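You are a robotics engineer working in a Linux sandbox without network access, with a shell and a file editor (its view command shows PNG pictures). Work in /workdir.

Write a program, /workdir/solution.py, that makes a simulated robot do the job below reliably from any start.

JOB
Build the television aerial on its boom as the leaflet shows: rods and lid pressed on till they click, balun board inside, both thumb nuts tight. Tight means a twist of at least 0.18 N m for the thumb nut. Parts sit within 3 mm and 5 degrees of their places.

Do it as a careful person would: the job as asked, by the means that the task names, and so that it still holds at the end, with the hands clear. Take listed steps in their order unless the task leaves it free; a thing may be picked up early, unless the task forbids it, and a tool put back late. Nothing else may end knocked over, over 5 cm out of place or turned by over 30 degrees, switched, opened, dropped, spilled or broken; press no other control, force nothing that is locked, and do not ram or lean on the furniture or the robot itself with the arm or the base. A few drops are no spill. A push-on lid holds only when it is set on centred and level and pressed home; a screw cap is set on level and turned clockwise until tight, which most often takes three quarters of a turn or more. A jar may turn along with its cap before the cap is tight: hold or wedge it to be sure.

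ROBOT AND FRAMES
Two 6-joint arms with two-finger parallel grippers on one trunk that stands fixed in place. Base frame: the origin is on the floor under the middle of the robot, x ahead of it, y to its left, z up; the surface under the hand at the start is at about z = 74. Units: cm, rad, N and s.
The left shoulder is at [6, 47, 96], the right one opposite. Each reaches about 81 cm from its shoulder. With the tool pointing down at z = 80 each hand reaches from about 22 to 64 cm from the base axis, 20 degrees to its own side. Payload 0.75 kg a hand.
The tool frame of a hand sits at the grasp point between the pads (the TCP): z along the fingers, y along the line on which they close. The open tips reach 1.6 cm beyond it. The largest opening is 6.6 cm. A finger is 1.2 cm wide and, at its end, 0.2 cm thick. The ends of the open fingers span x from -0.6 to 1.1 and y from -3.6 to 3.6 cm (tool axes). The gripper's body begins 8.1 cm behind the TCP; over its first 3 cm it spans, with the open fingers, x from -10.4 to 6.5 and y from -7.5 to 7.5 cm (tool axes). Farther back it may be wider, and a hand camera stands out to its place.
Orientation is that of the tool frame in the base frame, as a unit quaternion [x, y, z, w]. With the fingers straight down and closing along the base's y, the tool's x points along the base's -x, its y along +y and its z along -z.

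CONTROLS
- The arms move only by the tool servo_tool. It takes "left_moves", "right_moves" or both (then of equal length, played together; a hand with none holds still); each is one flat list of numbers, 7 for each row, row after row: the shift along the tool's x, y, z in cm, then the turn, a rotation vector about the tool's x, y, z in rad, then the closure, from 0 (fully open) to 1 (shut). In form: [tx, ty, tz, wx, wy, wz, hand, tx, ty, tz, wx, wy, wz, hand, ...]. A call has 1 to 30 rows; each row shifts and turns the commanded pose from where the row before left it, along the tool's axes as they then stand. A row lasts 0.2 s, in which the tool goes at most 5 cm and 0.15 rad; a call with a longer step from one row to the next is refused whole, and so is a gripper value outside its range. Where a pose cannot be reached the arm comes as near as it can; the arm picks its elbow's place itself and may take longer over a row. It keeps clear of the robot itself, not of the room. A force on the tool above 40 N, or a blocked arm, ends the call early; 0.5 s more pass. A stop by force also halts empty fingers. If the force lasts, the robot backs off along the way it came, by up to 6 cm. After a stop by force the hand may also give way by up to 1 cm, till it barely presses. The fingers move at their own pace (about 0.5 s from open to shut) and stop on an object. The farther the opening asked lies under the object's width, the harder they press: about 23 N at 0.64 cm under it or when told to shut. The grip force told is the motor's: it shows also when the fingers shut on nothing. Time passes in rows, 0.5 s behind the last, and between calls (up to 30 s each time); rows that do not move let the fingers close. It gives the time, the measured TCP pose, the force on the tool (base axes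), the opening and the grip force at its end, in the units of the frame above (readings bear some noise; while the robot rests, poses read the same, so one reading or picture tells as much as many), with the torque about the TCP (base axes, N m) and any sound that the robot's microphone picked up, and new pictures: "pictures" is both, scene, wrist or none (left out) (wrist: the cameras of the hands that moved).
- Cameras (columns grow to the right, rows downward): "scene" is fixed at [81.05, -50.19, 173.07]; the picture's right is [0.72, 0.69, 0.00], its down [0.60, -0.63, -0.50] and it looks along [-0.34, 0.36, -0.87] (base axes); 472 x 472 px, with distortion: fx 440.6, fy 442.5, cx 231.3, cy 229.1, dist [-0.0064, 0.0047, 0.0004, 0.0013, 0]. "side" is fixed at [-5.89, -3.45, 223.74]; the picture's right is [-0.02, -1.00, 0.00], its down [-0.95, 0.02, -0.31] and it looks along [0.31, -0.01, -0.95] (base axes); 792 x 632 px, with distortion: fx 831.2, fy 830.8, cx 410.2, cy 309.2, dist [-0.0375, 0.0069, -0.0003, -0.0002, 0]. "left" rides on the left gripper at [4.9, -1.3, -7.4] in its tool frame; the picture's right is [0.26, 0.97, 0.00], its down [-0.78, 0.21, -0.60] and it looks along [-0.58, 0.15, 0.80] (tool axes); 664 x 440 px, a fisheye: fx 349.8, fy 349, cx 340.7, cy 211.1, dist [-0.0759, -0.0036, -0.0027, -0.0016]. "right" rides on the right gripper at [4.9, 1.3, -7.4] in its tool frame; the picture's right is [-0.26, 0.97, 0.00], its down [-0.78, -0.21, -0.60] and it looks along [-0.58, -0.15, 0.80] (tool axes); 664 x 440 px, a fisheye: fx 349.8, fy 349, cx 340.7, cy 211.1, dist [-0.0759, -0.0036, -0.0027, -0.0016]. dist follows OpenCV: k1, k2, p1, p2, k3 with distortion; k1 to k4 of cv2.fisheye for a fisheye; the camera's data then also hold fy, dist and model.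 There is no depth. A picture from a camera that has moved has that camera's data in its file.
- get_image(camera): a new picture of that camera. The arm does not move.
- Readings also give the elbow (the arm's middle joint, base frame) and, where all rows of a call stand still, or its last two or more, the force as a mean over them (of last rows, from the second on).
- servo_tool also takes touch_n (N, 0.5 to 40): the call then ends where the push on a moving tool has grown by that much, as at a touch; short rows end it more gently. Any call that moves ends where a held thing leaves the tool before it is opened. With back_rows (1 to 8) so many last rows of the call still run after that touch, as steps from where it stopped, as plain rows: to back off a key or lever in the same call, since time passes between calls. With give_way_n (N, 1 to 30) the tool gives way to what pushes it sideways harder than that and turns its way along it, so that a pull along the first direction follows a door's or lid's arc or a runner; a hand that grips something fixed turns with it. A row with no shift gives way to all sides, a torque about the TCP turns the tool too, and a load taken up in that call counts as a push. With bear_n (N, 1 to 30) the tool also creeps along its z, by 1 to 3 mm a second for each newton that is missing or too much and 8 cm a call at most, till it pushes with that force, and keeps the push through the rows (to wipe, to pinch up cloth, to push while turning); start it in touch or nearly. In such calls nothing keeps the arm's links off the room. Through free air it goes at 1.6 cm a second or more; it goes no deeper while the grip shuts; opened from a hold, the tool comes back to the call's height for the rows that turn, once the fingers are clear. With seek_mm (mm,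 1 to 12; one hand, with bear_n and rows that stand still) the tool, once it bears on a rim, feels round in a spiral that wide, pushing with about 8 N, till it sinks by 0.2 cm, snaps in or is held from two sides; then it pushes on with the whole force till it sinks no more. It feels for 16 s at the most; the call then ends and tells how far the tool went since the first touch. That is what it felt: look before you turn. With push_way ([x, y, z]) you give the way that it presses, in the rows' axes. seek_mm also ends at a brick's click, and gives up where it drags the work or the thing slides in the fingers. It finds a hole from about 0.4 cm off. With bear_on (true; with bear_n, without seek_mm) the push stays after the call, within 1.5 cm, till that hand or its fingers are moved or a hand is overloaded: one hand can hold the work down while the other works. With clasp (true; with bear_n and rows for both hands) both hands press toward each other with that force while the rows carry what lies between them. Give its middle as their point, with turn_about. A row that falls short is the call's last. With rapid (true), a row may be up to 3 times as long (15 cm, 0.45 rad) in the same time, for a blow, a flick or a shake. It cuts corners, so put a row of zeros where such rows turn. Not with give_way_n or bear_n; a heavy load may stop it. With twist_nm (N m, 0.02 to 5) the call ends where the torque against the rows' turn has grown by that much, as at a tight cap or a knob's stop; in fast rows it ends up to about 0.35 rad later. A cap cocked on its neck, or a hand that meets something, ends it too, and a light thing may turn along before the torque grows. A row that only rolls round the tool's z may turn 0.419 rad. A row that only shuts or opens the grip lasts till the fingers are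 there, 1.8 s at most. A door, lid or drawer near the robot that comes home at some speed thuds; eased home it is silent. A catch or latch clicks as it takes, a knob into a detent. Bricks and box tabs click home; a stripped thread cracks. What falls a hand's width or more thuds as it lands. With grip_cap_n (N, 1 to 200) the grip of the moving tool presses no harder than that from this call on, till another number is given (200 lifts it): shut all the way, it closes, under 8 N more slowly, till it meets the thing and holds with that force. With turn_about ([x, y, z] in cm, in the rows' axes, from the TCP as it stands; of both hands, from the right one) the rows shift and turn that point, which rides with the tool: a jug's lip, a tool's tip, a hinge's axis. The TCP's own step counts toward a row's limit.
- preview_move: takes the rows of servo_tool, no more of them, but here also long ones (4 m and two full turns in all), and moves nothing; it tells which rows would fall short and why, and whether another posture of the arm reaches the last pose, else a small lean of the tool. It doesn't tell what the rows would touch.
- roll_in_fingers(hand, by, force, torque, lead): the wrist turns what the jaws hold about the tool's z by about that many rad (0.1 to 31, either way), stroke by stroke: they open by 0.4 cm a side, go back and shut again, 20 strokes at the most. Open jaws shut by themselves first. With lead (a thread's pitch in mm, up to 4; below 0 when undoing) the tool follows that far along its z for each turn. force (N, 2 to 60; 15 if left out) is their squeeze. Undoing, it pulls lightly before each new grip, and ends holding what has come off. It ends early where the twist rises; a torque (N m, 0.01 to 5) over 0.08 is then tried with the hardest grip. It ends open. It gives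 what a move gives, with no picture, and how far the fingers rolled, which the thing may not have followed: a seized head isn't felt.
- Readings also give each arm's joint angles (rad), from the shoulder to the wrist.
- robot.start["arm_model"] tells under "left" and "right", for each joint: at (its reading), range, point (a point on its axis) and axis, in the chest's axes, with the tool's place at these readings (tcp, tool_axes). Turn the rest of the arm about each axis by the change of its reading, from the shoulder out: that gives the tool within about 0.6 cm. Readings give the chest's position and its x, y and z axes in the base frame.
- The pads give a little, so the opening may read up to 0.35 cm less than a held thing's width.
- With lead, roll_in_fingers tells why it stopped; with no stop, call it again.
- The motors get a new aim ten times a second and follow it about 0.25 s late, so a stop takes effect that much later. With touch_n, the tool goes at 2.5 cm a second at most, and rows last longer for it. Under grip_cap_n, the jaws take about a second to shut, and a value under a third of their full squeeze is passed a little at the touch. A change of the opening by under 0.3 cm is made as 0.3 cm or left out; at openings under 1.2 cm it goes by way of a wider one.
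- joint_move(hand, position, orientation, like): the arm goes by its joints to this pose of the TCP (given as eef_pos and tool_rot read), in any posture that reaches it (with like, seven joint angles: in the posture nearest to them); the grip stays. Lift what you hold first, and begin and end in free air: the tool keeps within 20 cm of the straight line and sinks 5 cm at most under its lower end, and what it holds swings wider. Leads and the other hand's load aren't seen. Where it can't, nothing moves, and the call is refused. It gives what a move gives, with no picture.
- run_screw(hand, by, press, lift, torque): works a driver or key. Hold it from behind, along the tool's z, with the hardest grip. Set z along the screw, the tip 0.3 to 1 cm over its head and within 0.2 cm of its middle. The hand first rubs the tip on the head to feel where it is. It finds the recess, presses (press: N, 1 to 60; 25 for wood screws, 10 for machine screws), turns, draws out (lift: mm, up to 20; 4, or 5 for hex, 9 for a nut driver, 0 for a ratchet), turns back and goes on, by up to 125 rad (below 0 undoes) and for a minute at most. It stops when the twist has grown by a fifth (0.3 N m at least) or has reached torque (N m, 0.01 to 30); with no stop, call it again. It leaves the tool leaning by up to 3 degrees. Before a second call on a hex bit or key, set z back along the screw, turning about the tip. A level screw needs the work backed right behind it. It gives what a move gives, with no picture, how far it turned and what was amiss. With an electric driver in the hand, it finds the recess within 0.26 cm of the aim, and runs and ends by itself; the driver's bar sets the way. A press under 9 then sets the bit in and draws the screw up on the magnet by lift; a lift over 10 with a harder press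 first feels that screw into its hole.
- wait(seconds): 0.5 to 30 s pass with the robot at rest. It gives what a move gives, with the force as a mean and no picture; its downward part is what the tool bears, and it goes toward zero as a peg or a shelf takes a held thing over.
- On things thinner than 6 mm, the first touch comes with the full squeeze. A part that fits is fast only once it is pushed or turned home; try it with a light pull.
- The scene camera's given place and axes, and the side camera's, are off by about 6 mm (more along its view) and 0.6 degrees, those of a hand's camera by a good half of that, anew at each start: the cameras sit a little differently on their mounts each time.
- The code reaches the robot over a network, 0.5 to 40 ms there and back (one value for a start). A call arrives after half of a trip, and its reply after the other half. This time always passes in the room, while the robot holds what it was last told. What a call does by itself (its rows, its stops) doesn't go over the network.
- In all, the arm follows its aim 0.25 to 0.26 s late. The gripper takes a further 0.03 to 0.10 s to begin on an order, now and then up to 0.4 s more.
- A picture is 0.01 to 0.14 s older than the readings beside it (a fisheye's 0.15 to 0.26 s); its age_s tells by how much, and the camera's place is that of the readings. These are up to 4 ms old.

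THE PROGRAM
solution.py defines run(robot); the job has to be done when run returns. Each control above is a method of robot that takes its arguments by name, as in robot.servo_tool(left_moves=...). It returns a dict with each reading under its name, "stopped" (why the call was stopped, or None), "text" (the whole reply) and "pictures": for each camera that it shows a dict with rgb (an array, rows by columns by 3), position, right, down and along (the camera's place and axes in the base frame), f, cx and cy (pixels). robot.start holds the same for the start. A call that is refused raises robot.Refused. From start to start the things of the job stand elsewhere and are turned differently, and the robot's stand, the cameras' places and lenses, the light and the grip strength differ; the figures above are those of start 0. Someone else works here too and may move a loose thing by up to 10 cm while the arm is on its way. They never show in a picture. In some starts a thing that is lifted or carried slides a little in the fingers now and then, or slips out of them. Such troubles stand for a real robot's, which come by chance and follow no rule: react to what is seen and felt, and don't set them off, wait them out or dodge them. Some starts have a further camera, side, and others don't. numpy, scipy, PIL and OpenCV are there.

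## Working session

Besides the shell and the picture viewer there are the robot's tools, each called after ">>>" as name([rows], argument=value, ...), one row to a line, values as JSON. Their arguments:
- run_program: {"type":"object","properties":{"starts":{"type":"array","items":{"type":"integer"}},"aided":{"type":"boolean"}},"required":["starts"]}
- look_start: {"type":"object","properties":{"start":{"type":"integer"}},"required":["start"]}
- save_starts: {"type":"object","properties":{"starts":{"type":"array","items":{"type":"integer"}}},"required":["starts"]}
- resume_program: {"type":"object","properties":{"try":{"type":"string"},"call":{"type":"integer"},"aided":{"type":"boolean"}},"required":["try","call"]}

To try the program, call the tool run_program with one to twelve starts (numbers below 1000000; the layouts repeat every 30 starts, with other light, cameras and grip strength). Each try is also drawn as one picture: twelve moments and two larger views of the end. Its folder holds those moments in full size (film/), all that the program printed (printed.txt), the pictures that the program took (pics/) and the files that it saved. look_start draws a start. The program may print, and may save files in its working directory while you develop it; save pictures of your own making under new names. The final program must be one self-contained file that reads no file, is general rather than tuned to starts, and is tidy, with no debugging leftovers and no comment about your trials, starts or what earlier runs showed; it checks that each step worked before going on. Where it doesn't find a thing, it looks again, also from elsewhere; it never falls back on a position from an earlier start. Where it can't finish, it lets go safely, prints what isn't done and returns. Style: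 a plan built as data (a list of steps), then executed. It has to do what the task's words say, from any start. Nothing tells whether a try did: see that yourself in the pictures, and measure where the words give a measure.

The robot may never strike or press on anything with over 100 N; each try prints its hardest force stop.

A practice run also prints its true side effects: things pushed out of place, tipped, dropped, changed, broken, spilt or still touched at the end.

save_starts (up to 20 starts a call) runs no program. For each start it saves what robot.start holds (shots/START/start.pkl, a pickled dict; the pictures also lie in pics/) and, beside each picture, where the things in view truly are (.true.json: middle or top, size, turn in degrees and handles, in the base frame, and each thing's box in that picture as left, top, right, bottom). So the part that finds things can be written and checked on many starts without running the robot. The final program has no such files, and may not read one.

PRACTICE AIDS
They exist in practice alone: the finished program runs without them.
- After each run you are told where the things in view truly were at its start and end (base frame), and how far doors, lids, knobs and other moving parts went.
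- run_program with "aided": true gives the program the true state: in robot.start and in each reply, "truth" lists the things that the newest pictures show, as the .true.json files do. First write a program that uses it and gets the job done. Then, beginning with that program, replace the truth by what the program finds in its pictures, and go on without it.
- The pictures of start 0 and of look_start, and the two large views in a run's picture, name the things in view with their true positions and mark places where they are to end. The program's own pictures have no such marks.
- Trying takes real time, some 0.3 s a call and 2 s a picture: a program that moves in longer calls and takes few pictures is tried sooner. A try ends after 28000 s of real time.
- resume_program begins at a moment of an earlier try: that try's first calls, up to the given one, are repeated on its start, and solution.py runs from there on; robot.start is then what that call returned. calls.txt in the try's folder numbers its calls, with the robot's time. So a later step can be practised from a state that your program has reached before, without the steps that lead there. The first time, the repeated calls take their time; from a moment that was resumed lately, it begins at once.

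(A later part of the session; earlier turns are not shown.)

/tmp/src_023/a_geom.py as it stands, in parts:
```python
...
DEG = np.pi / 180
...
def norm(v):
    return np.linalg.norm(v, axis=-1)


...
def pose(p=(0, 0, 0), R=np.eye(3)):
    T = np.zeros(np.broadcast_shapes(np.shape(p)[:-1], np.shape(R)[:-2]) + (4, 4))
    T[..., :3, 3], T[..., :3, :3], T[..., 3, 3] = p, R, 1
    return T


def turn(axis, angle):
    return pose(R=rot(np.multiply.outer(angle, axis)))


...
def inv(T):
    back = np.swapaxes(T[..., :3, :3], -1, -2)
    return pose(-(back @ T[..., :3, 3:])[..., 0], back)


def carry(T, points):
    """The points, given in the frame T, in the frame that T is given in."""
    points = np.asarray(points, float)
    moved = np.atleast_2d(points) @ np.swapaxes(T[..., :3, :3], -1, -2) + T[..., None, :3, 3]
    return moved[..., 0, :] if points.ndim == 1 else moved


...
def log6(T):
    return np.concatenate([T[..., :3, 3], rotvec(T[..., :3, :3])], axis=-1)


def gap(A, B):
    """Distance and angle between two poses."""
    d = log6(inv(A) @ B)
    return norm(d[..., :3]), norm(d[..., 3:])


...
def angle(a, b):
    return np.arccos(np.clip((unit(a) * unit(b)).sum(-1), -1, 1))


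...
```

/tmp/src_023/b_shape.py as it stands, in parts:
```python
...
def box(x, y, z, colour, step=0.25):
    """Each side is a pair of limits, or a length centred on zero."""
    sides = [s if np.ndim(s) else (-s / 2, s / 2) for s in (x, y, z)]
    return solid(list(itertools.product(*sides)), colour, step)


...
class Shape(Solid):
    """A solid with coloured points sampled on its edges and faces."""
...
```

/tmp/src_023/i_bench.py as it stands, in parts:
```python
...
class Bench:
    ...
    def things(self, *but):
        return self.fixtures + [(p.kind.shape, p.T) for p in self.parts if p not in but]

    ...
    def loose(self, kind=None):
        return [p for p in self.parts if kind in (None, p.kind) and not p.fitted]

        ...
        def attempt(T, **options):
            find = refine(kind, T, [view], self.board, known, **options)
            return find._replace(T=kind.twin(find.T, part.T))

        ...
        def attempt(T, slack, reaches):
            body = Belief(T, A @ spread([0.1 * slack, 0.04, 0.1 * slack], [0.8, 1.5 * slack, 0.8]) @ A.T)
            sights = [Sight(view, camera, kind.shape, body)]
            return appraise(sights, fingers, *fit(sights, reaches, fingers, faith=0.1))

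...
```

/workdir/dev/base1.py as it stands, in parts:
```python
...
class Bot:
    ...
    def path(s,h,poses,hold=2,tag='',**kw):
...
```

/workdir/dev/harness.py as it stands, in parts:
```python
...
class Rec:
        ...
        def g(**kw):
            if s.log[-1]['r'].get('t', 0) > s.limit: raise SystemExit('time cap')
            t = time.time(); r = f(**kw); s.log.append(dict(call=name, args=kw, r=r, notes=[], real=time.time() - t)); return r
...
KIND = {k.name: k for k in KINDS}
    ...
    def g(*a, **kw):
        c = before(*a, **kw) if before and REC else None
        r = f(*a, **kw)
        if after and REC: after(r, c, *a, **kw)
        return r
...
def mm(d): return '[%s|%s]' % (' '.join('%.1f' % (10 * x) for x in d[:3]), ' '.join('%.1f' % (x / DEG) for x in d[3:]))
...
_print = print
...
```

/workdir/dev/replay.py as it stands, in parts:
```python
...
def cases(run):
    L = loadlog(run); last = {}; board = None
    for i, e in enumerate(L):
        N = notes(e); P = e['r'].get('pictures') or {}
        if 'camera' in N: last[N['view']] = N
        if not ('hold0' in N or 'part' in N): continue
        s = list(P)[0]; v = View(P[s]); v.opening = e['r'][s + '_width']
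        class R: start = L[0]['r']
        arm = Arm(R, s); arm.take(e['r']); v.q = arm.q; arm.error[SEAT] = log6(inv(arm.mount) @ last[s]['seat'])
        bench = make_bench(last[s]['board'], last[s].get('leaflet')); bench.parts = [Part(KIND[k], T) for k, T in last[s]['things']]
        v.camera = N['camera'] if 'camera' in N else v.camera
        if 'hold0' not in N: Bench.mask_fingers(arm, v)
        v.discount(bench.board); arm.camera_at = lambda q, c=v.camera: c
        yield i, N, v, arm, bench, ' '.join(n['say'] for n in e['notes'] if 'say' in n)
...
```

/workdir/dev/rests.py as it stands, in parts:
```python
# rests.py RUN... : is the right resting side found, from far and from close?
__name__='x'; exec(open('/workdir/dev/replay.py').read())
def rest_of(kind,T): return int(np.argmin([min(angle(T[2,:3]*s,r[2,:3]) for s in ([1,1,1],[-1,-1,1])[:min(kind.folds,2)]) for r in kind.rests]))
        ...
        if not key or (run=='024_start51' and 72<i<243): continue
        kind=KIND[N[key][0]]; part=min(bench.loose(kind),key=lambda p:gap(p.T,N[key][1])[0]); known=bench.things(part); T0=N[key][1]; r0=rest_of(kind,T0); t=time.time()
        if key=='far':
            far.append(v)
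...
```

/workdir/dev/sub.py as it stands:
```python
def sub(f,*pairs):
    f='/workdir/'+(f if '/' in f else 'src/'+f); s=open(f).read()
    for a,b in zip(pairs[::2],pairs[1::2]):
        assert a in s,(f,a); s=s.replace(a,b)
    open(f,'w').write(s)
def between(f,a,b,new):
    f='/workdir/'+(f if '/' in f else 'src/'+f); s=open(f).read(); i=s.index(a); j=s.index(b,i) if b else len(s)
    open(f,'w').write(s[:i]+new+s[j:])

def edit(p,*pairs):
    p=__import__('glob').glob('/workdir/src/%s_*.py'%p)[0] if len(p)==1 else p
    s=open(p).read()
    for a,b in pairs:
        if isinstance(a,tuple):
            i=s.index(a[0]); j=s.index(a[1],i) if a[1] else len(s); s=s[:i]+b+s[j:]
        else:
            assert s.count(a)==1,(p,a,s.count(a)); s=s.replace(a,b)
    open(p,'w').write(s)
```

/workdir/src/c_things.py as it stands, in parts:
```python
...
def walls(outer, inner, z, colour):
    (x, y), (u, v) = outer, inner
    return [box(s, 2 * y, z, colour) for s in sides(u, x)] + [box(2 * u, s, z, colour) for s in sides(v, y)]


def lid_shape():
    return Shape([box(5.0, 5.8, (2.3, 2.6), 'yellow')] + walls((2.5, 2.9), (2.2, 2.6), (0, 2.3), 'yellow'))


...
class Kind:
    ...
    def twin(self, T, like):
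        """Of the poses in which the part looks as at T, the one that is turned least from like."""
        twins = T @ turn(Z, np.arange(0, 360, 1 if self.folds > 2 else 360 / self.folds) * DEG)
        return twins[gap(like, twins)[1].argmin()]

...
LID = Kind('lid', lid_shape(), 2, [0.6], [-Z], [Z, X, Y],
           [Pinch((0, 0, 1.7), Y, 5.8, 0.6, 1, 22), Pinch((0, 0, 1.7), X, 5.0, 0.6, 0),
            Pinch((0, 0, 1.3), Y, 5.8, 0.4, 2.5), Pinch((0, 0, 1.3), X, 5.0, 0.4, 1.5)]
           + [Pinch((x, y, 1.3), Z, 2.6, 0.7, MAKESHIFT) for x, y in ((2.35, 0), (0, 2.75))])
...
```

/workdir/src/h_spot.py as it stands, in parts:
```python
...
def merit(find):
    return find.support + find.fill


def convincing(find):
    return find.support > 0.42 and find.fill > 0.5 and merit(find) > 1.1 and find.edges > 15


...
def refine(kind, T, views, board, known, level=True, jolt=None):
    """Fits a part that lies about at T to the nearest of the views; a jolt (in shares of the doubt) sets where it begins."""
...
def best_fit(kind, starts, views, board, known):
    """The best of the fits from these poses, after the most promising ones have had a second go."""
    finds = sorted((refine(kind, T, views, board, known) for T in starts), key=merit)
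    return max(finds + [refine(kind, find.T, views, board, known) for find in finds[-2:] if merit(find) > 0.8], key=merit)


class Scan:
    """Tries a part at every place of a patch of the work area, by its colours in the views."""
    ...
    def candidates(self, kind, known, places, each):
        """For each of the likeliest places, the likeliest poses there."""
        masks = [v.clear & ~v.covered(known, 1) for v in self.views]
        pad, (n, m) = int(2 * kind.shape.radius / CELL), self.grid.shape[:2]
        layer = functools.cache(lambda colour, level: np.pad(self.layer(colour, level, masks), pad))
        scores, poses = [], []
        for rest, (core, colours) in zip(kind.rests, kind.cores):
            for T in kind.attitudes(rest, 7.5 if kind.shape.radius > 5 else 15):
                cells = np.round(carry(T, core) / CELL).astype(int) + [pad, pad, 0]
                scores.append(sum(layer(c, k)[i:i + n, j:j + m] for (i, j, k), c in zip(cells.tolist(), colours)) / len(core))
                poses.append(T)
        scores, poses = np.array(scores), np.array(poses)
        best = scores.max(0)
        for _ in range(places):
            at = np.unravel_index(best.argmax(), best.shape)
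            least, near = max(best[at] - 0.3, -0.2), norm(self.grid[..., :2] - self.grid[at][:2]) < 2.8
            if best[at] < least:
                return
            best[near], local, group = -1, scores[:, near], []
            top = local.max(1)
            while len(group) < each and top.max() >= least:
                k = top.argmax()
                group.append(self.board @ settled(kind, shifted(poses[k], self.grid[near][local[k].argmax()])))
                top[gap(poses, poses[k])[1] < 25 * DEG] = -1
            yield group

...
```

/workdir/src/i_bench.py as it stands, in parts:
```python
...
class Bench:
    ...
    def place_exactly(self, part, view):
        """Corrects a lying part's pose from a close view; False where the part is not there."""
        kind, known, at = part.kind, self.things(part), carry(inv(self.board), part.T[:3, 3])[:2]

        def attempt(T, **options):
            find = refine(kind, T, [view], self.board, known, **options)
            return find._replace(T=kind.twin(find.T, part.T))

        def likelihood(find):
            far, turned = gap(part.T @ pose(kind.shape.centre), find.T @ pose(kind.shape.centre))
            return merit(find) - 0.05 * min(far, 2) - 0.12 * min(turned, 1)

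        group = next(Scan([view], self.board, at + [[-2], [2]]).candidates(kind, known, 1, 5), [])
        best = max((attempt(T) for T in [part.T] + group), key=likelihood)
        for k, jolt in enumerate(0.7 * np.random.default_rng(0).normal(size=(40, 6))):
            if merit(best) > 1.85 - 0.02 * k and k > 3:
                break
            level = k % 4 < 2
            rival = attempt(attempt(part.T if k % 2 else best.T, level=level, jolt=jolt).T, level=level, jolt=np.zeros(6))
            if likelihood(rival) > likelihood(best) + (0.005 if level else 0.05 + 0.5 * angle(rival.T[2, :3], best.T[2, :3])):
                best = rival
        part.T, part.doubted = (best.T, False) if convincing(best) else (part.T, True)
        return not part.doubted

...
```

View /workdir/pics/m.png

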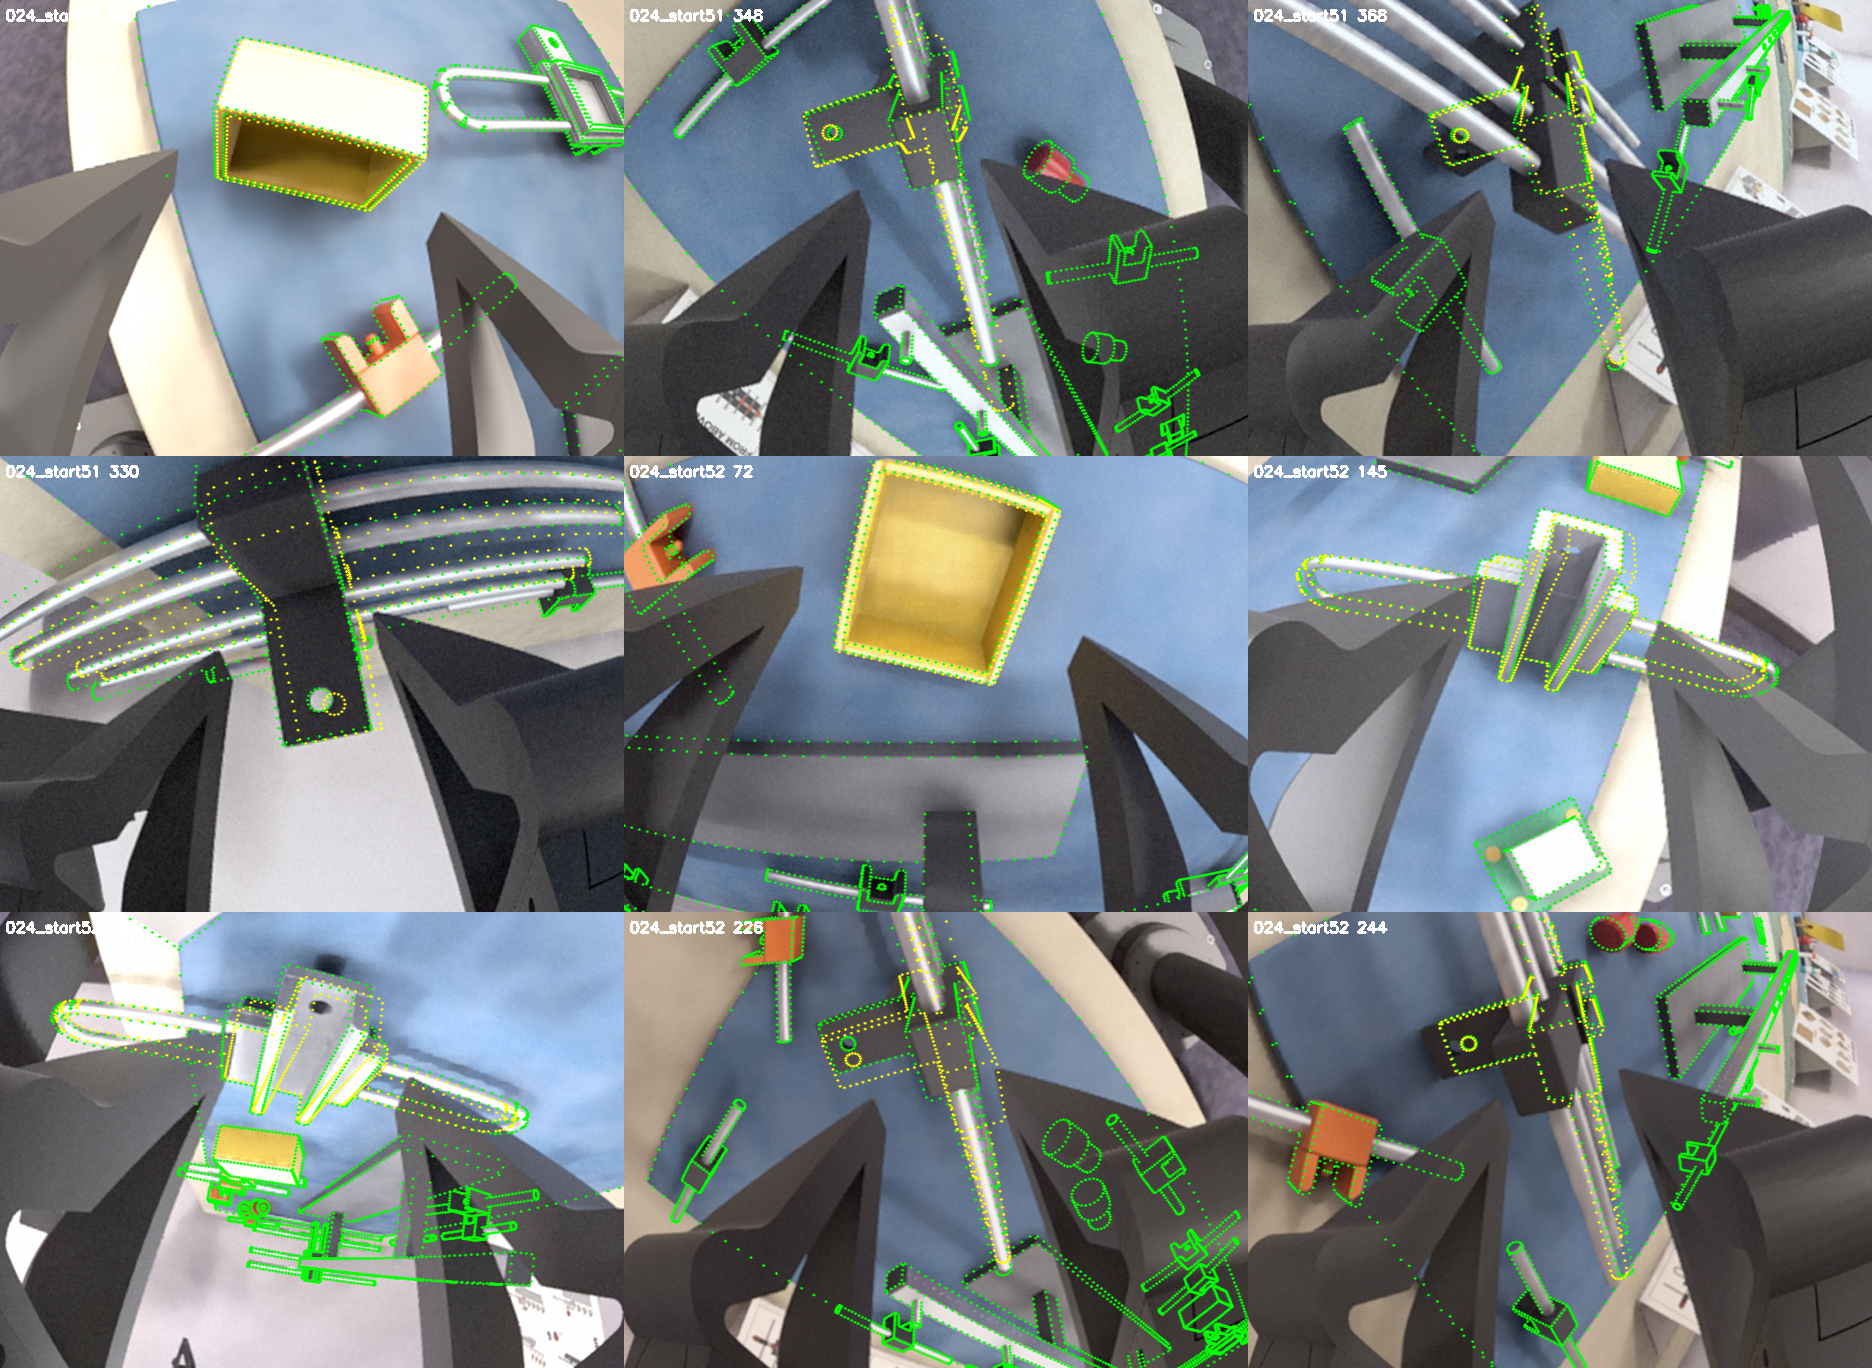

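```bash
cd /workdir && export OMP_NUM_THREADS=1 && python - <<'E'
import sys; sys.path.append('dev')
from sub import edit
edit('dev/replay.py',("if not ('hold0' in N or 'part' in N): continue","if not ('hold0' in N or 'part' in N or 'far' in N): continue"))
E
cat > /tmp/w.py <<'E'
__name__='x'; exec(open('/workdir/dev/replay.py').read())
for run in ('024_start51','024_start52'):
    for i,N,v,arm,bench,said in cases(run):
        if 'part' not in N or (run=='024_start51' and 72<i<243): continue
        kind=KIND[N['part'][0]]; part=min(bench.loose(kind),key=lambda p:gap(p.T,N['part'][1])[0]); known=bench.things(part)
        if kind is LID:
            out=[]
            for w in (.15,.2,.25,.3,.35):
                LID.shape=Shape([box(5.0, 5.8, (2.3, 2.6), 'yellow')] + walls((2.5, 2.9), (2.5-w, 2.9-w), (0, 2.3), 'yellow'))
                f=refine(kind,N['part'][1],[v],bench.board,known,jolt=np.zeros(6)); out.append('%.2f/%d'%(f.support,f.edges))
            f=refine(kind,N['part'][1]@pose(2.6*Z)@turn(X,np.pi),[v],bench.board,known,jolt=np.zeros(6)); _print(run,i,out,'flipped %.2f/%d'%(f.support,f.edges))
        else:
            f=refine(kind,part.T,[v],bench.board,known,jolt=np.zeros(6)); g=refine(kind,f.T,[v],bench.board,known,jolt=np.zeros(6),level=False); _print(run,i,kind.name,np.round(f[1:],2),mm(log6(inv(part.T)@f.T)),np.round(g[1:],2),mm(log6(inv(part.T)@g.T)))
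E
python /tmp/w.py
```

```text
024_start51 36 ['0.98/92', '0.98/92', '0.98/92', '0.98/92', '0.98/92'] flipped 0.53/175
024_start51 48 ['1.00/120', '1.00/120', '1.00/120', '1.00/120', '1.00/120'] flipped 0.60/199
024_start51 66 ['0.94/184', '0.80/184', '0.79/184', '0.75/183', '0.81/182'] flipped 1.00/118
024_start51 245 dipole [  0.85 377.3    0.96] [-1.8 0.1 -0.1|-0.4 0.4 0.2] [  0.83 377.27   0.97] [-2.1 0.0 0.1|-0.4 1.1 0.3]
024_start51 258 dipole [  0.82 339.33   0.96] [-0.3 -0.5 1.0|-0.3 0.6 -0.0] [  0.82 339.44   0.96] [-0.4 -0.5 1.0|-0.2 1.0 0.0]
024_start51 278 dipole [  0.83 319.     0.93] [-0.2 0.1 0.3|0.2 -0.1 -0.3] [  0.83 318.96   0.93] [-0.3 0.1 0.3|0.2 -0.1 -0.3]
024_start51 294 dipole [  0.9  362.37   0.92] [-0.1 0.1 -2.0|-0.1 -1.0 -0.2] [  0.9  362.36   0.92] [-0.1 0.1 -2.1|0.0 -1.2 -0.3]
024_start51 312 reflector [  0.64 515.59   0.77] [-0.2 0.3 1.2|-0.1 0.5 -0.1] [  0.63 515.98   0.78] [0.4 0.2 1.4|-0.1 0.7 0.0]
024_start51 330 reflector [  0.62 553.03   0.81] [-2.2 -0.3 -0.7|-0.0 2.3 0.5] [  0.62 557.76   0.87] [-3.5 0.3 -2.3|0.6 3.3 0.5]
024_start51 348 reflector [  0.74 271.23   0.95] [2.8 -0.8 0.6|-0.4 -2.1 -0.1] [  0.74 271.33   0.95] [2.7 -0.9 0.7|-0.4 -2.1 -0.1]
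024_start51 350 reflector [  0.36 283.32   0.82] [0.6 -0.8 -0.2|-0.5 -1.2 0.2] [  0.42 281.12   0.8 ] [0.6 -3.2 -5.4|-2.7 -1.1 0.6]
024_start51 368 reflector [  0.18 271.22   0.59] [0.8 -0.6 -1.8|-0.9 -1.0 0.3] [  0.18 269.81   0.59] [1.1 -1.2 -3.2|-1.4 -1.3 0.2]
024_start52 41 ['1.00/126', '1.00/126', '1.00/126', '1.00/126', '1.00/126'] flipped 0.60/210
024_start52 55 ['0.98/177', '0.98/177', '0.97/176', '0.97/176', '0.95/176'] flipped 1.00/118
024_start52 72 ['0.97/220', '0.96/220', '0.97/220', '0.89/217', '0.98/215'] flipped 0.97/125
024_start52 86 ['0.95/183', '0.96/180', '0.96/180', '0.95/180', '0.92/176'] flipped 0.98/121
024_start52 103 ['1.00/106', '1.00/106', '1.00/106', '1.00/105', '1.00/106'] flipped 0.72/172
024_start52 121 dipole [  0.9  360.58   0.87] [1.0 0.4 -0.6|0.5 -0.1 -0.1] [  0.91 360.49   0.87] [1.0 0.4 -0.6|0.5 -0.1 -0.2]
024_start52 133 dipole [  0.8  263.1    0.79] [-1.7 -1.9 0.0|0.4 0.2 -0.5] [  0.78 262.96   0.79] [-1.8 -1.9 0.0|0.5 0.3 -0.5]
024_start52 145 dipole [  0.74 256.19   0.83] [-0.8 -0.0 0.5|-0.2 0.0 0.1] [  0.74 256.23   0.83] [-0.8 -0.0 0.5|-0.2 0.0 0.0]
024_start52 166 dipole [  0.77 285.73   0.87] [-0.8 0.8 1.1|-0.3 -0.3 0.0] [  0.77 285.68   0.87] [-0.8 0.8 1.1|-0.3 -0.3 0.0]
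024_start52 176 dipole [  0.84 295.4    0.81] [-0.0 -0.8 -0.2|0.2 -1.5 -0.3] [  0.84 295.41   0.81] [0.0 -0.8 -0.2|0.2 -1.5 -0.3]
024_start52 191 reflector [  0.7  471.98   0.83] [0.8 0.3 0.5|0.4 0.7 0.3] [  0.7  472.19   0.83] [1.0 0.4 0.6|0.4 0.7 0.3]
024_start52 209 reflector [  0.67 472.75   0.9 ] [-6.4 -0.4 1.5|-0.6 6.6 0.0] [  0.68 474.71   0.9 ] [-6.5 -0.0 1.1|-0.3 6.7 -0.3]
024_start52 226 reflector [  0.74 270.06   0.97] [-0.0 -1.6 2.4|0.2 -0.9 0.3] [  0.76 270.53   0.97] [0.0 -1.7 2.8|0.3 -0.9 0.3]
024_start52 244 reflector [  0.47 269.83   0.9 ] [0.7 1.5 -0.1|0.4 -0.3 -1.0] [  0.44 270.04   0.9 ] [1.3 0.0 -0.2|-1.4 -0.8 -1.6]
```

```bash
cd /workdir && export OMP_NUM_THREADS=1 && python - <<'E'
import sys; sys.path.append('dev')
from sub import edit
edit('c',("(2.2, 2.6), (0, 2.3)","(2.33, 2.73), (0, 2.3)"))
edit('h',
("""def convincing(find):""",'''def evidence(find):
    """How much speaks for a pose against other poses of the same part: one that explains more edges counts for more."""
    return find.support / 2 + find.fill + 0.45 * np.log(max(find.edges * (find.support - 0.25), 10))


def convincing(find):'''),
("""for T in starts), key=merit)
    return max(finds + [refine(kind, find.T, views, board, known) for find in finds[-2:] if merit(find) > 0.8], key=merit)""",
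"""for T in starts), key=evidence)
    return max(finds + [refine(kind, find.T, views, board, known) for find in finds[-2:] if merit(find) > 0.8], key=evidence)"""),
("""        scores, poses = np.array(scores), np.array(poses)
""","""        scores, poses = np.array(scores), np.array(poses)
        same_rest = norm(poses[:, None, 2, :3] - poses[:, 2, :3]) < 0.01
"""),
("""                top[gap(poses, poses[k])[1] < 25 * DEG] = -1
""","""                top = np.where(gap(poses, poses[k])[1] < 25 * DEG, -1, top - 0.06 * same_rest[k])
"""))
edit('i',
("carry(inv(self.board), part.T[:3, 3])[:2]","carry(inv(self.board) @ part.T, part.kind.shape.middle)[:2]"),
("return merit(find) - 0.05","return evidence(find) - 0.05"),
("candidates(kind, known, 1, 5), [])","candidates(kind, known, 1, 8), [])"),
("max((attempt(T) for T in [part.T] + group), key=likelihood)","max([attempt(part.T, jolt=np.zeros(6))] + [attempt(T) for T in [part.T] + group], key=likelihood)"))
edit('dev/rests.py',("r0=rest_of(kind,T0); t=time.time()","r0=rest_of(kind,T0); t=time.time()\n        if key=='part': T0=max((refine(kind,T,[v],bench.board,known,jolt=np.zeros(6)) for T in(T0,part.T)),key=evidence).T"))
E
(python dev/rests.py 024_start51 > /tmp/o1 2>&1 & python dev/rests.py 024_start52 > /tmp/o2 2>&1; wait); cat /tmp/o1 /tmp/o2
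```

```text
024_start51 36 lid 0 close ['0 0/0 0.98', '1 26/179 0.37', '3 38/128 0.35', '3 38/128 0.35'] 2.5 s
024_start51 48 lid 0 close ['0 0/0 1.00', '0 0/0 1.00', '0 0/0 1.00', '0 0/0 1.00'] 1.1 s
024_start51 63 lid 2 FAR [(2, '0.6 1', [0.96, 154.55, 0.87])] 0.6 s
024_start51 66 lid 2 close ['2 0/0 0.93', '2 0/0 0.93', '2 0/0 0.93', '2 0/0 0.93'] 1.3 s
024_start51 245 dipole 0 close ['0 0/0 0.84', '1 34/178 0.57', '2 29/91 0.36'] 3.2 s
024_start51 258 dipole 2 close ['2 37/171 0.47', '1 4/78 0.37', '2 0/0 0.82'] 4.1 s
024_start51 273 dipole 1 FAR [(1, '1.7 2', [0.62, 363.29, 0.83])] 1.7 s
024_start51 278 dipole 1 close ['0 34/180 0.54', '1 0/0 0.83', 'X2 22/180 0.25'] 4.4 s
024_start51 294 dipole 2 close ['2 0/0 0.90', '2 0/0 0.90', '2 0/0 0.90'] 1.6 s
024_start51 307 dipole 0 FAR [(0, '0.8 1', [0.47, 593.69, 0.72])] 1.7 s
024_start51 312 reflector 0 close ['0 0/0 0.63', '0 0/0 0.63', '0 0/0 0.63', '0 0/0 0.63'] 5.6 s
024_start51 326 reflector 1 FAR [(1, '98.6 180', [0.68, 399.66, 0.77])] 0.8 s
024_start51 330 reflector 1 close ['0 64/108 0.39', '1 3/1 0.65', '2 85/148 0.45', '3 108/134 0.31'] 8.0 s
024_start51 344 reflector 0 FAR [] 0.6 s
024_start51 348 reflector 0 close ['0 0/0 0.58', '0 0/0 0.58', '0 0/0 0.58', '0 0/0 0.58'] 2.2 s
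024_start51 350 reflector 0 close ['X0 0/0 0.36', 'X1 54/91 0.11', 'X2 54/68 0.16', '3 73/169 0.32'] 5.9 s
024_start51 364 reflector 2 FAR [] 1.2 s
024_start51 368 reflector 2 close ['X0 41/53 0.06', 'X1 94/150 0.08', 'X2 0/0 0.18', 'X3 69/78 0.06'] 7.0 s
024_start51 381 reflector 0 FAR [] 1.0 s
024_start52 41 lid 0 close ['0 0/0 1.00', '1 26/177 0.26', '3 26/105 0.66', '3 26/105 0.81'] 2.1 s
024_start52 53 lid 2 FAR [(2, '27.5 179', [0.97, 158.39, 0.89])] 0.8 s
024_start52 55 lid 2 close ['2 0/0 0.98', '2 0/0 0.98', '2 0/0 0.98', '2 0/0 0.98'] 1.5 s
024_start52 70 lid 1 FAR [(0, '23.2 179', [0.96, 122.92, 0.96])] 1.0 s
024_start52 72 lid 1 close ['0 26/180 0.97', '1 0/0 0.96', '2 26/84 0.43', '3 17/124 0.55'] 2.4 s
024_start52 86 lid 1 close ['0 26/180 0.68', '1 0/0 0.74', '1 5/88 0.85', '1 5/88 0.84'] 1.5 s
024_start52 101 lid 3 FAR [(3, '26.2 180', [0.84, 137.13, 0.87])] 0.7 s
024_start52 103 lid 3 close ['3 0/0 1.00', '3 0/0 1.00', '3 0/0 1.00', '3 0/0 1.00'] 1.2 s
024_start52 119 lid 0 FAR [(0, '1.3 0', [0.99, 122.92, 0.9])] 1.0 s
024_start52 121 dipole 0 close ['0 0/0 0.91', '1 34/180 0.27', '0 0/180 0.80'] 2.9 s
024_start52 133 dipole 0 close ['0 0/0 0.79', '1 37/179 0.22', '0 15/170 0.43'] 4.5 s
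024_start52 145 dipole 2 close ['X0 25/180 0.20', 'X1 22/180 0.30', '2 0/0 0.43'] 5.3 s
024_start52 164 dipole 1 FAR [(1, '1.8 1', [0.87, 515.17, 0.9])] 1.7 s
024_start52 166 dipole 1 close ['X0 30/180 0.24', '1 0/0 0.60', 'X2 9/90 0.16'] 5.5 s
024_start52 176 dipole 2 close ['2 34/180 0.52', '2 34/180 0.52', '2 0/0 0.85'] 2.3 s
024_start52 188 dipole 0 FAR [(0, '1.6 1', [0.86, 609.62, 0.91])] 1.6 s
024_start52 191 reflector 0 close ['0 0/0 0.70', '0 0/0 0.70', '0 0/0 0.70', '0 0/0 0.70'] 4.3 s
024_start52 207 reflector 1 FAR [(1, '97.8 180', [0.59, 840.93, 0.85])] 1.5 s
024_start52 209 reflector 1 close ['X0 51/180 0.20', '1 0/0 0.68', '2 16/180 0.32', 'X3 66/180 0.18'] 7.7 s
024_start52 224 reflector 0 FAR [(0, '1.7 1', [0.78, 592.47, 0.95])] 1.3 s
024_start52 226 reflector 0 close ['0 0/0 0.37', '0 0/0 0.41', '0 0/0 0.41', '0 0/0 0.41'] 1.9 s
024_start52 242 reflector 2 FAR [(1, '113.1 175', [0.61, 748.18, 0.82])] 1.5 s
024_start52 244 reflector 2 close ['2 13/4 0.75', '2 13/4 0.75', '2 13/4 0.75', '2 13/4 0.75'] 1.9 s
024_start52 259 reflector 0 FAR [(0, '3.2 0', [0.79, 551.68, 0.99])] 1.1 s
```

```bash
cd /workdir && export OMP_NUM_THREADS=1 && cat > /tmp/w.py <<'E'
__name__='x'; exec(open('/workdir/dev/replay.py').read())
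def rest_of(kind,T): return int(np.argmin([min(angle(T[2,:3]*s,r[2,:3]) for s in ([1,1,1],[-1,-1,1])[:min(kind.folds,2)]) for r in kind.rests]))
for run,calls in (('024_start51',(36,245,278,330)),('024_start52',(41,72,121,166,209))):
    for i,N,v,arm,bench,said in cases(run):
        if i not in calls: continue
        kind=KIND[N['part'][0]]; part=min(bench.loose(kind),key=lambda p:gap(p.T,N['part'][1])[0]); known=bench.things(part)
        T0=max((refine(kind,T,[v],bench.board,known,jolt=np.zeros(6)) for T in(N['part'][1],part.T)),key=evidence); _print(run,i,kind.name,'ev %.2f'%evidence(T0)); T0=T0.T; C=pose(kind.shape.centre)
        def off(T): d=gap(T0@C,kind.twin(T,T0)@C); return '%d:%4.0f/%3.0f'%(rest_of(kind,T),10*d[0],d[1]/DEG)
        at=carry(inv(bench.board)@T0,kind.shape.middle)[:2]
        for T in next(Scan([v],bench.board,at+[[-2],[2]]).candidates(kind,known,1,8),[]):
            a,b=refine(kind,T,[v],bench.board,known),refine(kind,T,[v],bench.board,known,jolt=np.zeros(6)); _print('    ',off(T),'| search',off(a.T),'%.2f'%evidence(a),'| direct',off(b.T),'%.2f'%evidence(b))
E
python /tmp/w.py
```

```text
024_start51 36 lid ev 3.30
     3:  16/114 | search 3:  18/128 2.96 | direct 3:  13/112 2.05
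     2:  15/ 91 | search 2:  20/ 90 1.96 | direct 2:  15/ 97 1.91
     3:  16/113 | search 3:   8/116 2.10 | direct 3:  10/116 2.48
     2:  17/ 90 | search 2:  16/ 68 2.43 | direct 2:  15/ 88 1.97
     3:  16/ 99 | search 3:  17/ 99 1.90 | direct 3:  15/ 99 1.94
     0:  12/ 49 | search 0:  13/ 50 1.73 | direct 0:  12/ 48 1.72
     2:  16/ 97 | search 2:  15/ 99 1.88 | direct 2:  16/ 98 1.81
     3:  18/ 92 | search 3:  16/ 88 1.85 | direct 3:  16/ 95 1.91
024_start51 245 dipole ev 3.83
     2:  26/160 | search 2:  27/160 1.58 | direct 2:  28/158 1.59
     1:  11/180 | search 1:  14/179 1.74 | direct 1:  14/180 1.56
     0:  27/166 | search 0:  24/170 1.74 | direct 0:  26/169 1.76
     2:  26/140 | search 2:  28/143 1.79 | direct 2:  27/141 1.72
     1:  12/179 | search 1:   9/179 1.55 | direct 1:  10/178 1.54
     0:   7/ 69 | search 0:   5/ 69 1.58 | direct 0:   4/ 67 1.55
     2:  27/121 | search 2:  29/140 1.65 | direct 2:  25/120 1.67
     1:  21/179 | search 1:  18/178 1.62 | direct 1:  17/175 1.71
024_start51 278 dipole ev 3.70
     1:  16/ 68 | search 1:  14/ 75 1.62 | direct 1:  15/ 74 1.63
     0:  26/180 | search 0:  21/180 1.65 | direct 0:  25/180 1.65
     1:  15/ 98 | search 1:  19/ 97 1.62 | direct 1:  18/ 99 1.68
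     0:  17/180 | search 0:  19/180 1.56 | direct 0:  20/179 1.55
     2:  31/174 | search 2:  32/171 1.73 | direct 2:  32/171 1.72
     1:  11/120 | search 1:   8/112 1.64 | direct 1:  12/118 1.61
     0:  20/180 | search 0:  16/180 1.52 | direct 0:  15/179 1.49
     2:  35/125 | search 2:  34/134 1.57 | direct 2:  36/126 1.54
024_start51 330 reflector ev 3.51
     1:  13/  2 | search 1:  17/ 19 2.01 | direct 1:  10/  2 3.15
     2:  13/180 | search 2:  16/180 2.76 | direct 2:  12/180 2.66
     1:  18/158 | search 1:  30/151 2.37 | direct 1:  24/158 2.51
     3:   7/135 | search 3:  12/126 1.83 | direct 3:  11/135 1.80
     2:  10/149 | search 2:  11/148 1.74 | direct 2:   9/149 1.67
     0:  22/ 98 | search 0:  25/ 92 1.68 | direct 0:  21/ 95 1.55
     3:  20/160 | search 3:  17/160 1.58 | direct 3:  20/160 1.53
     1:  11/ 98 | search 1:  18/ 90 1.54 | direct 1:  15/ 90 1.64
024_start52 41 lid ev 3.32
     2:  22/ 90 | search 2:  20/ 78 2.28 | direct 2:  22/ 91 1.95
     3:  18/116 | search 3:  17/122 2.08 | direct 3:  15/122 2.52
     0:  12/ 80 | search 0:  14/ 88 2.01 | direct 0:   9/ 88 2.40
     2:  15/ 98 | search 2:  14/ 98 1.63 | direct 2:  14/100 1.62
     3:  19/110 | search 3:  18/112 2.80 | direct 3:  21/116 2.03
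     0:  21/ 50 | search 0:  10/ 47 1.73 | direct 0:  21/ 51 1.64
     1:  18/176 | search 1:  17/175 1.78 | direct 1:  16/176 1.75
     3:  18/112 | search 3:  19/112 1.76 | direct 3:  16/114 1.78
024_start52 72 lid ev 3.73
     2:  19/ 90 | search 2:  19/ 90 2.50 | direct 2:  20/ 91 1.96
     3:  18/ 99 | search 3:  19/100 1.83 | direct 3:  18/ 99 1.86
     3:  21/112 | search 3:  20/110 2.03 | direct 3:  23/113 2.46
     2:  22/112 | search 2:  17/110 1.84 | direct 2:  20/113 1.82
     3:  20/ 90 | search 3:  22/ 91 2.07 | direct 3:  20/ 90 1.93
     0:  12/180 | search 0:   6/179 2.04 | direct 0:  11/180 1.90
     2:  19/119 | search 2:  17/119 2.19 | direct 2:  17/119 2.24
     0:  17/180 | search 0:  12/180 1.85 | direct 0:  16/180 1.79
024_start52 121 dipole ev 3.79
     2:  32/149 | search 2:  32/145 1.67 | direct 2:  31/148 1.59
     1:  21/180 | search 1:  21/175 1.63 | direct 1:  21/175 1.69
     0:  17/ 23 | search 0:  16/ 24 1.82 | direct 0:  15/ 21 1.76
     2:  29/164 | search 2:  32/167 1.71 | direct 2:  34/159 1.60
     1:   9/180 | search 1:  11/174 1.73 | direct 1:  11/179 1.68
     0:  24/113 | search 0:  28/110 1.65 | direct 0:  24/114 1.68
     2:  34/ 92 | search 2:  36/ 93 1.77 | direct 2:  33/ 91 1.68
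     0:  31/164 | search 0:  30/178 2.43 | direct 0:  30/172 1.68
024_start52 166 dipole ev 3.50
     1:  21/ 97 | search 1:  19/101 1.56 | direct 1:  21/ 97 1.56
     0:   8/180 | search 0:   5/179 1.65 | direct 0:   8/179 1.67
     1:  17/  8 | search 1:  13/ 18 1.91 | direct 1:  15/  7 1.76
     2:  30/149 | search 2:  34/146 1.74 | direct 2:  28/149 1.70
     0:  20/180 | search 0:  24/179 1.54 | direct 0:  22/180 1.54
     1:   9/ 60 | search 1:  11/ 65 1.52 | direct 1:   6/ 60 1.44
     2:  30/170 | search 2:  27/164 1.71 | direct 2:  28/170 1.74
     0:  26/180 | search 0:  21/179 1.77 | direct 0:  24/180 1.64
024_start52 209 reflector ev 3.63
     1:   8/ 53 | search 1:   9/ 42 1.77 | direct 1:  10/ 53 1.64
     2:  13/144 | search 2:  23/143 2.04 | direct 2:  15/145 1.84
     3:  15/164 | search 3:  13/162 1.53 | direct 3:  12/165 1.61
     1:  14/  7 | search 1:  14/ 14 1.79 | direct 1:  10/  4 3.19
     2:   7/178 | search 2:  12/177 1.94 | direct 2:   8/180 2.52
     3:  16/174 | search 3:  16/179 1.86 | direct 3:  19/175 1.93
     0:  21/ 94 | search 0:  21/ 86 1.76 | direct 0:  20/ 96 1.55
     1:  17/173 | search 1:  15/169 1.92 | direct 1:  16/172 2.56
```

```bash
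cd /workdir && ls && wc -l src/* && ls dev runs old
```

```text
crops.py
dev
mk.py
mont.py
old
pics
runs
shots
solution.py
src
start0
survey.py
survey.txt
survey2.py
   111 src/a_geom.py
   125 src/b_shape.py
   202 src/c_things.py
   148 src/d_view.py
   121 src/e_fit.py
   265 src/f_arm.py
   302 src/g_plan.py
   196 src/h_spot.py
   193 src/i_bench.py
   465 src/j_work.py
    22 src/k_run.py
  2150 total
dev:
base0.py
base1.py
bex.py
board0.py
body.py
cams0.pkl
cmd.pkl
col0.py
collect.py
cover.py
det.py
det2.py
dim.pkl
dims.py
dims2.py
dr.sh
dropcov.py
drops.py
drops2.py
dry.py
exp1.py
exp2.py
exp3.py
exp4.py
exp5.py
fg.py
fing.pkl
fing.py
flip.py
harness.py
kin0.py
lag.py
lag2.py
lib.py
m1.py
m2.py
main.py
mc.py
mem.py
mkcmd.py
models0.py
multi.py
pix.py
pixplot.py
plantest.py
pre.py
pt.sh
reg.py
reg0.pkl
reg2.py
reg3.pkl
reg6.pkl
reg7.pkl
replay.py
rests.py
see.py
stub.py
sub.py
sum.sh
top.py
tour.py
tr.py
vis0.py
why.py
why2.py
world0.py
x_small.py
x_small2.py
yaws.pkl

old:
src_023

runs:
002_start1
004_start0
005_start0
006_start0
007_start0
007_start3
007_start6
007_start7
008_start0
008_start3
008_start6
008_start7
009_start0
010_start11
011_start11
012_start11
013_start1
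013_start11
014_start0
015_start0
016_start0
016_start4
017_start4
018_start4
019_start10
019_start12
019_start16
019_start2
020_start34
020_start35
020_start39
020_start42
020_start43
020_start46
020_start47
020_start53
021_start35
021_start46
022_start46
023_start43
023_start44
023_start46
023_start47
023_start48
023_start49
023_start50
023_start53
024_start51
024_start52
```

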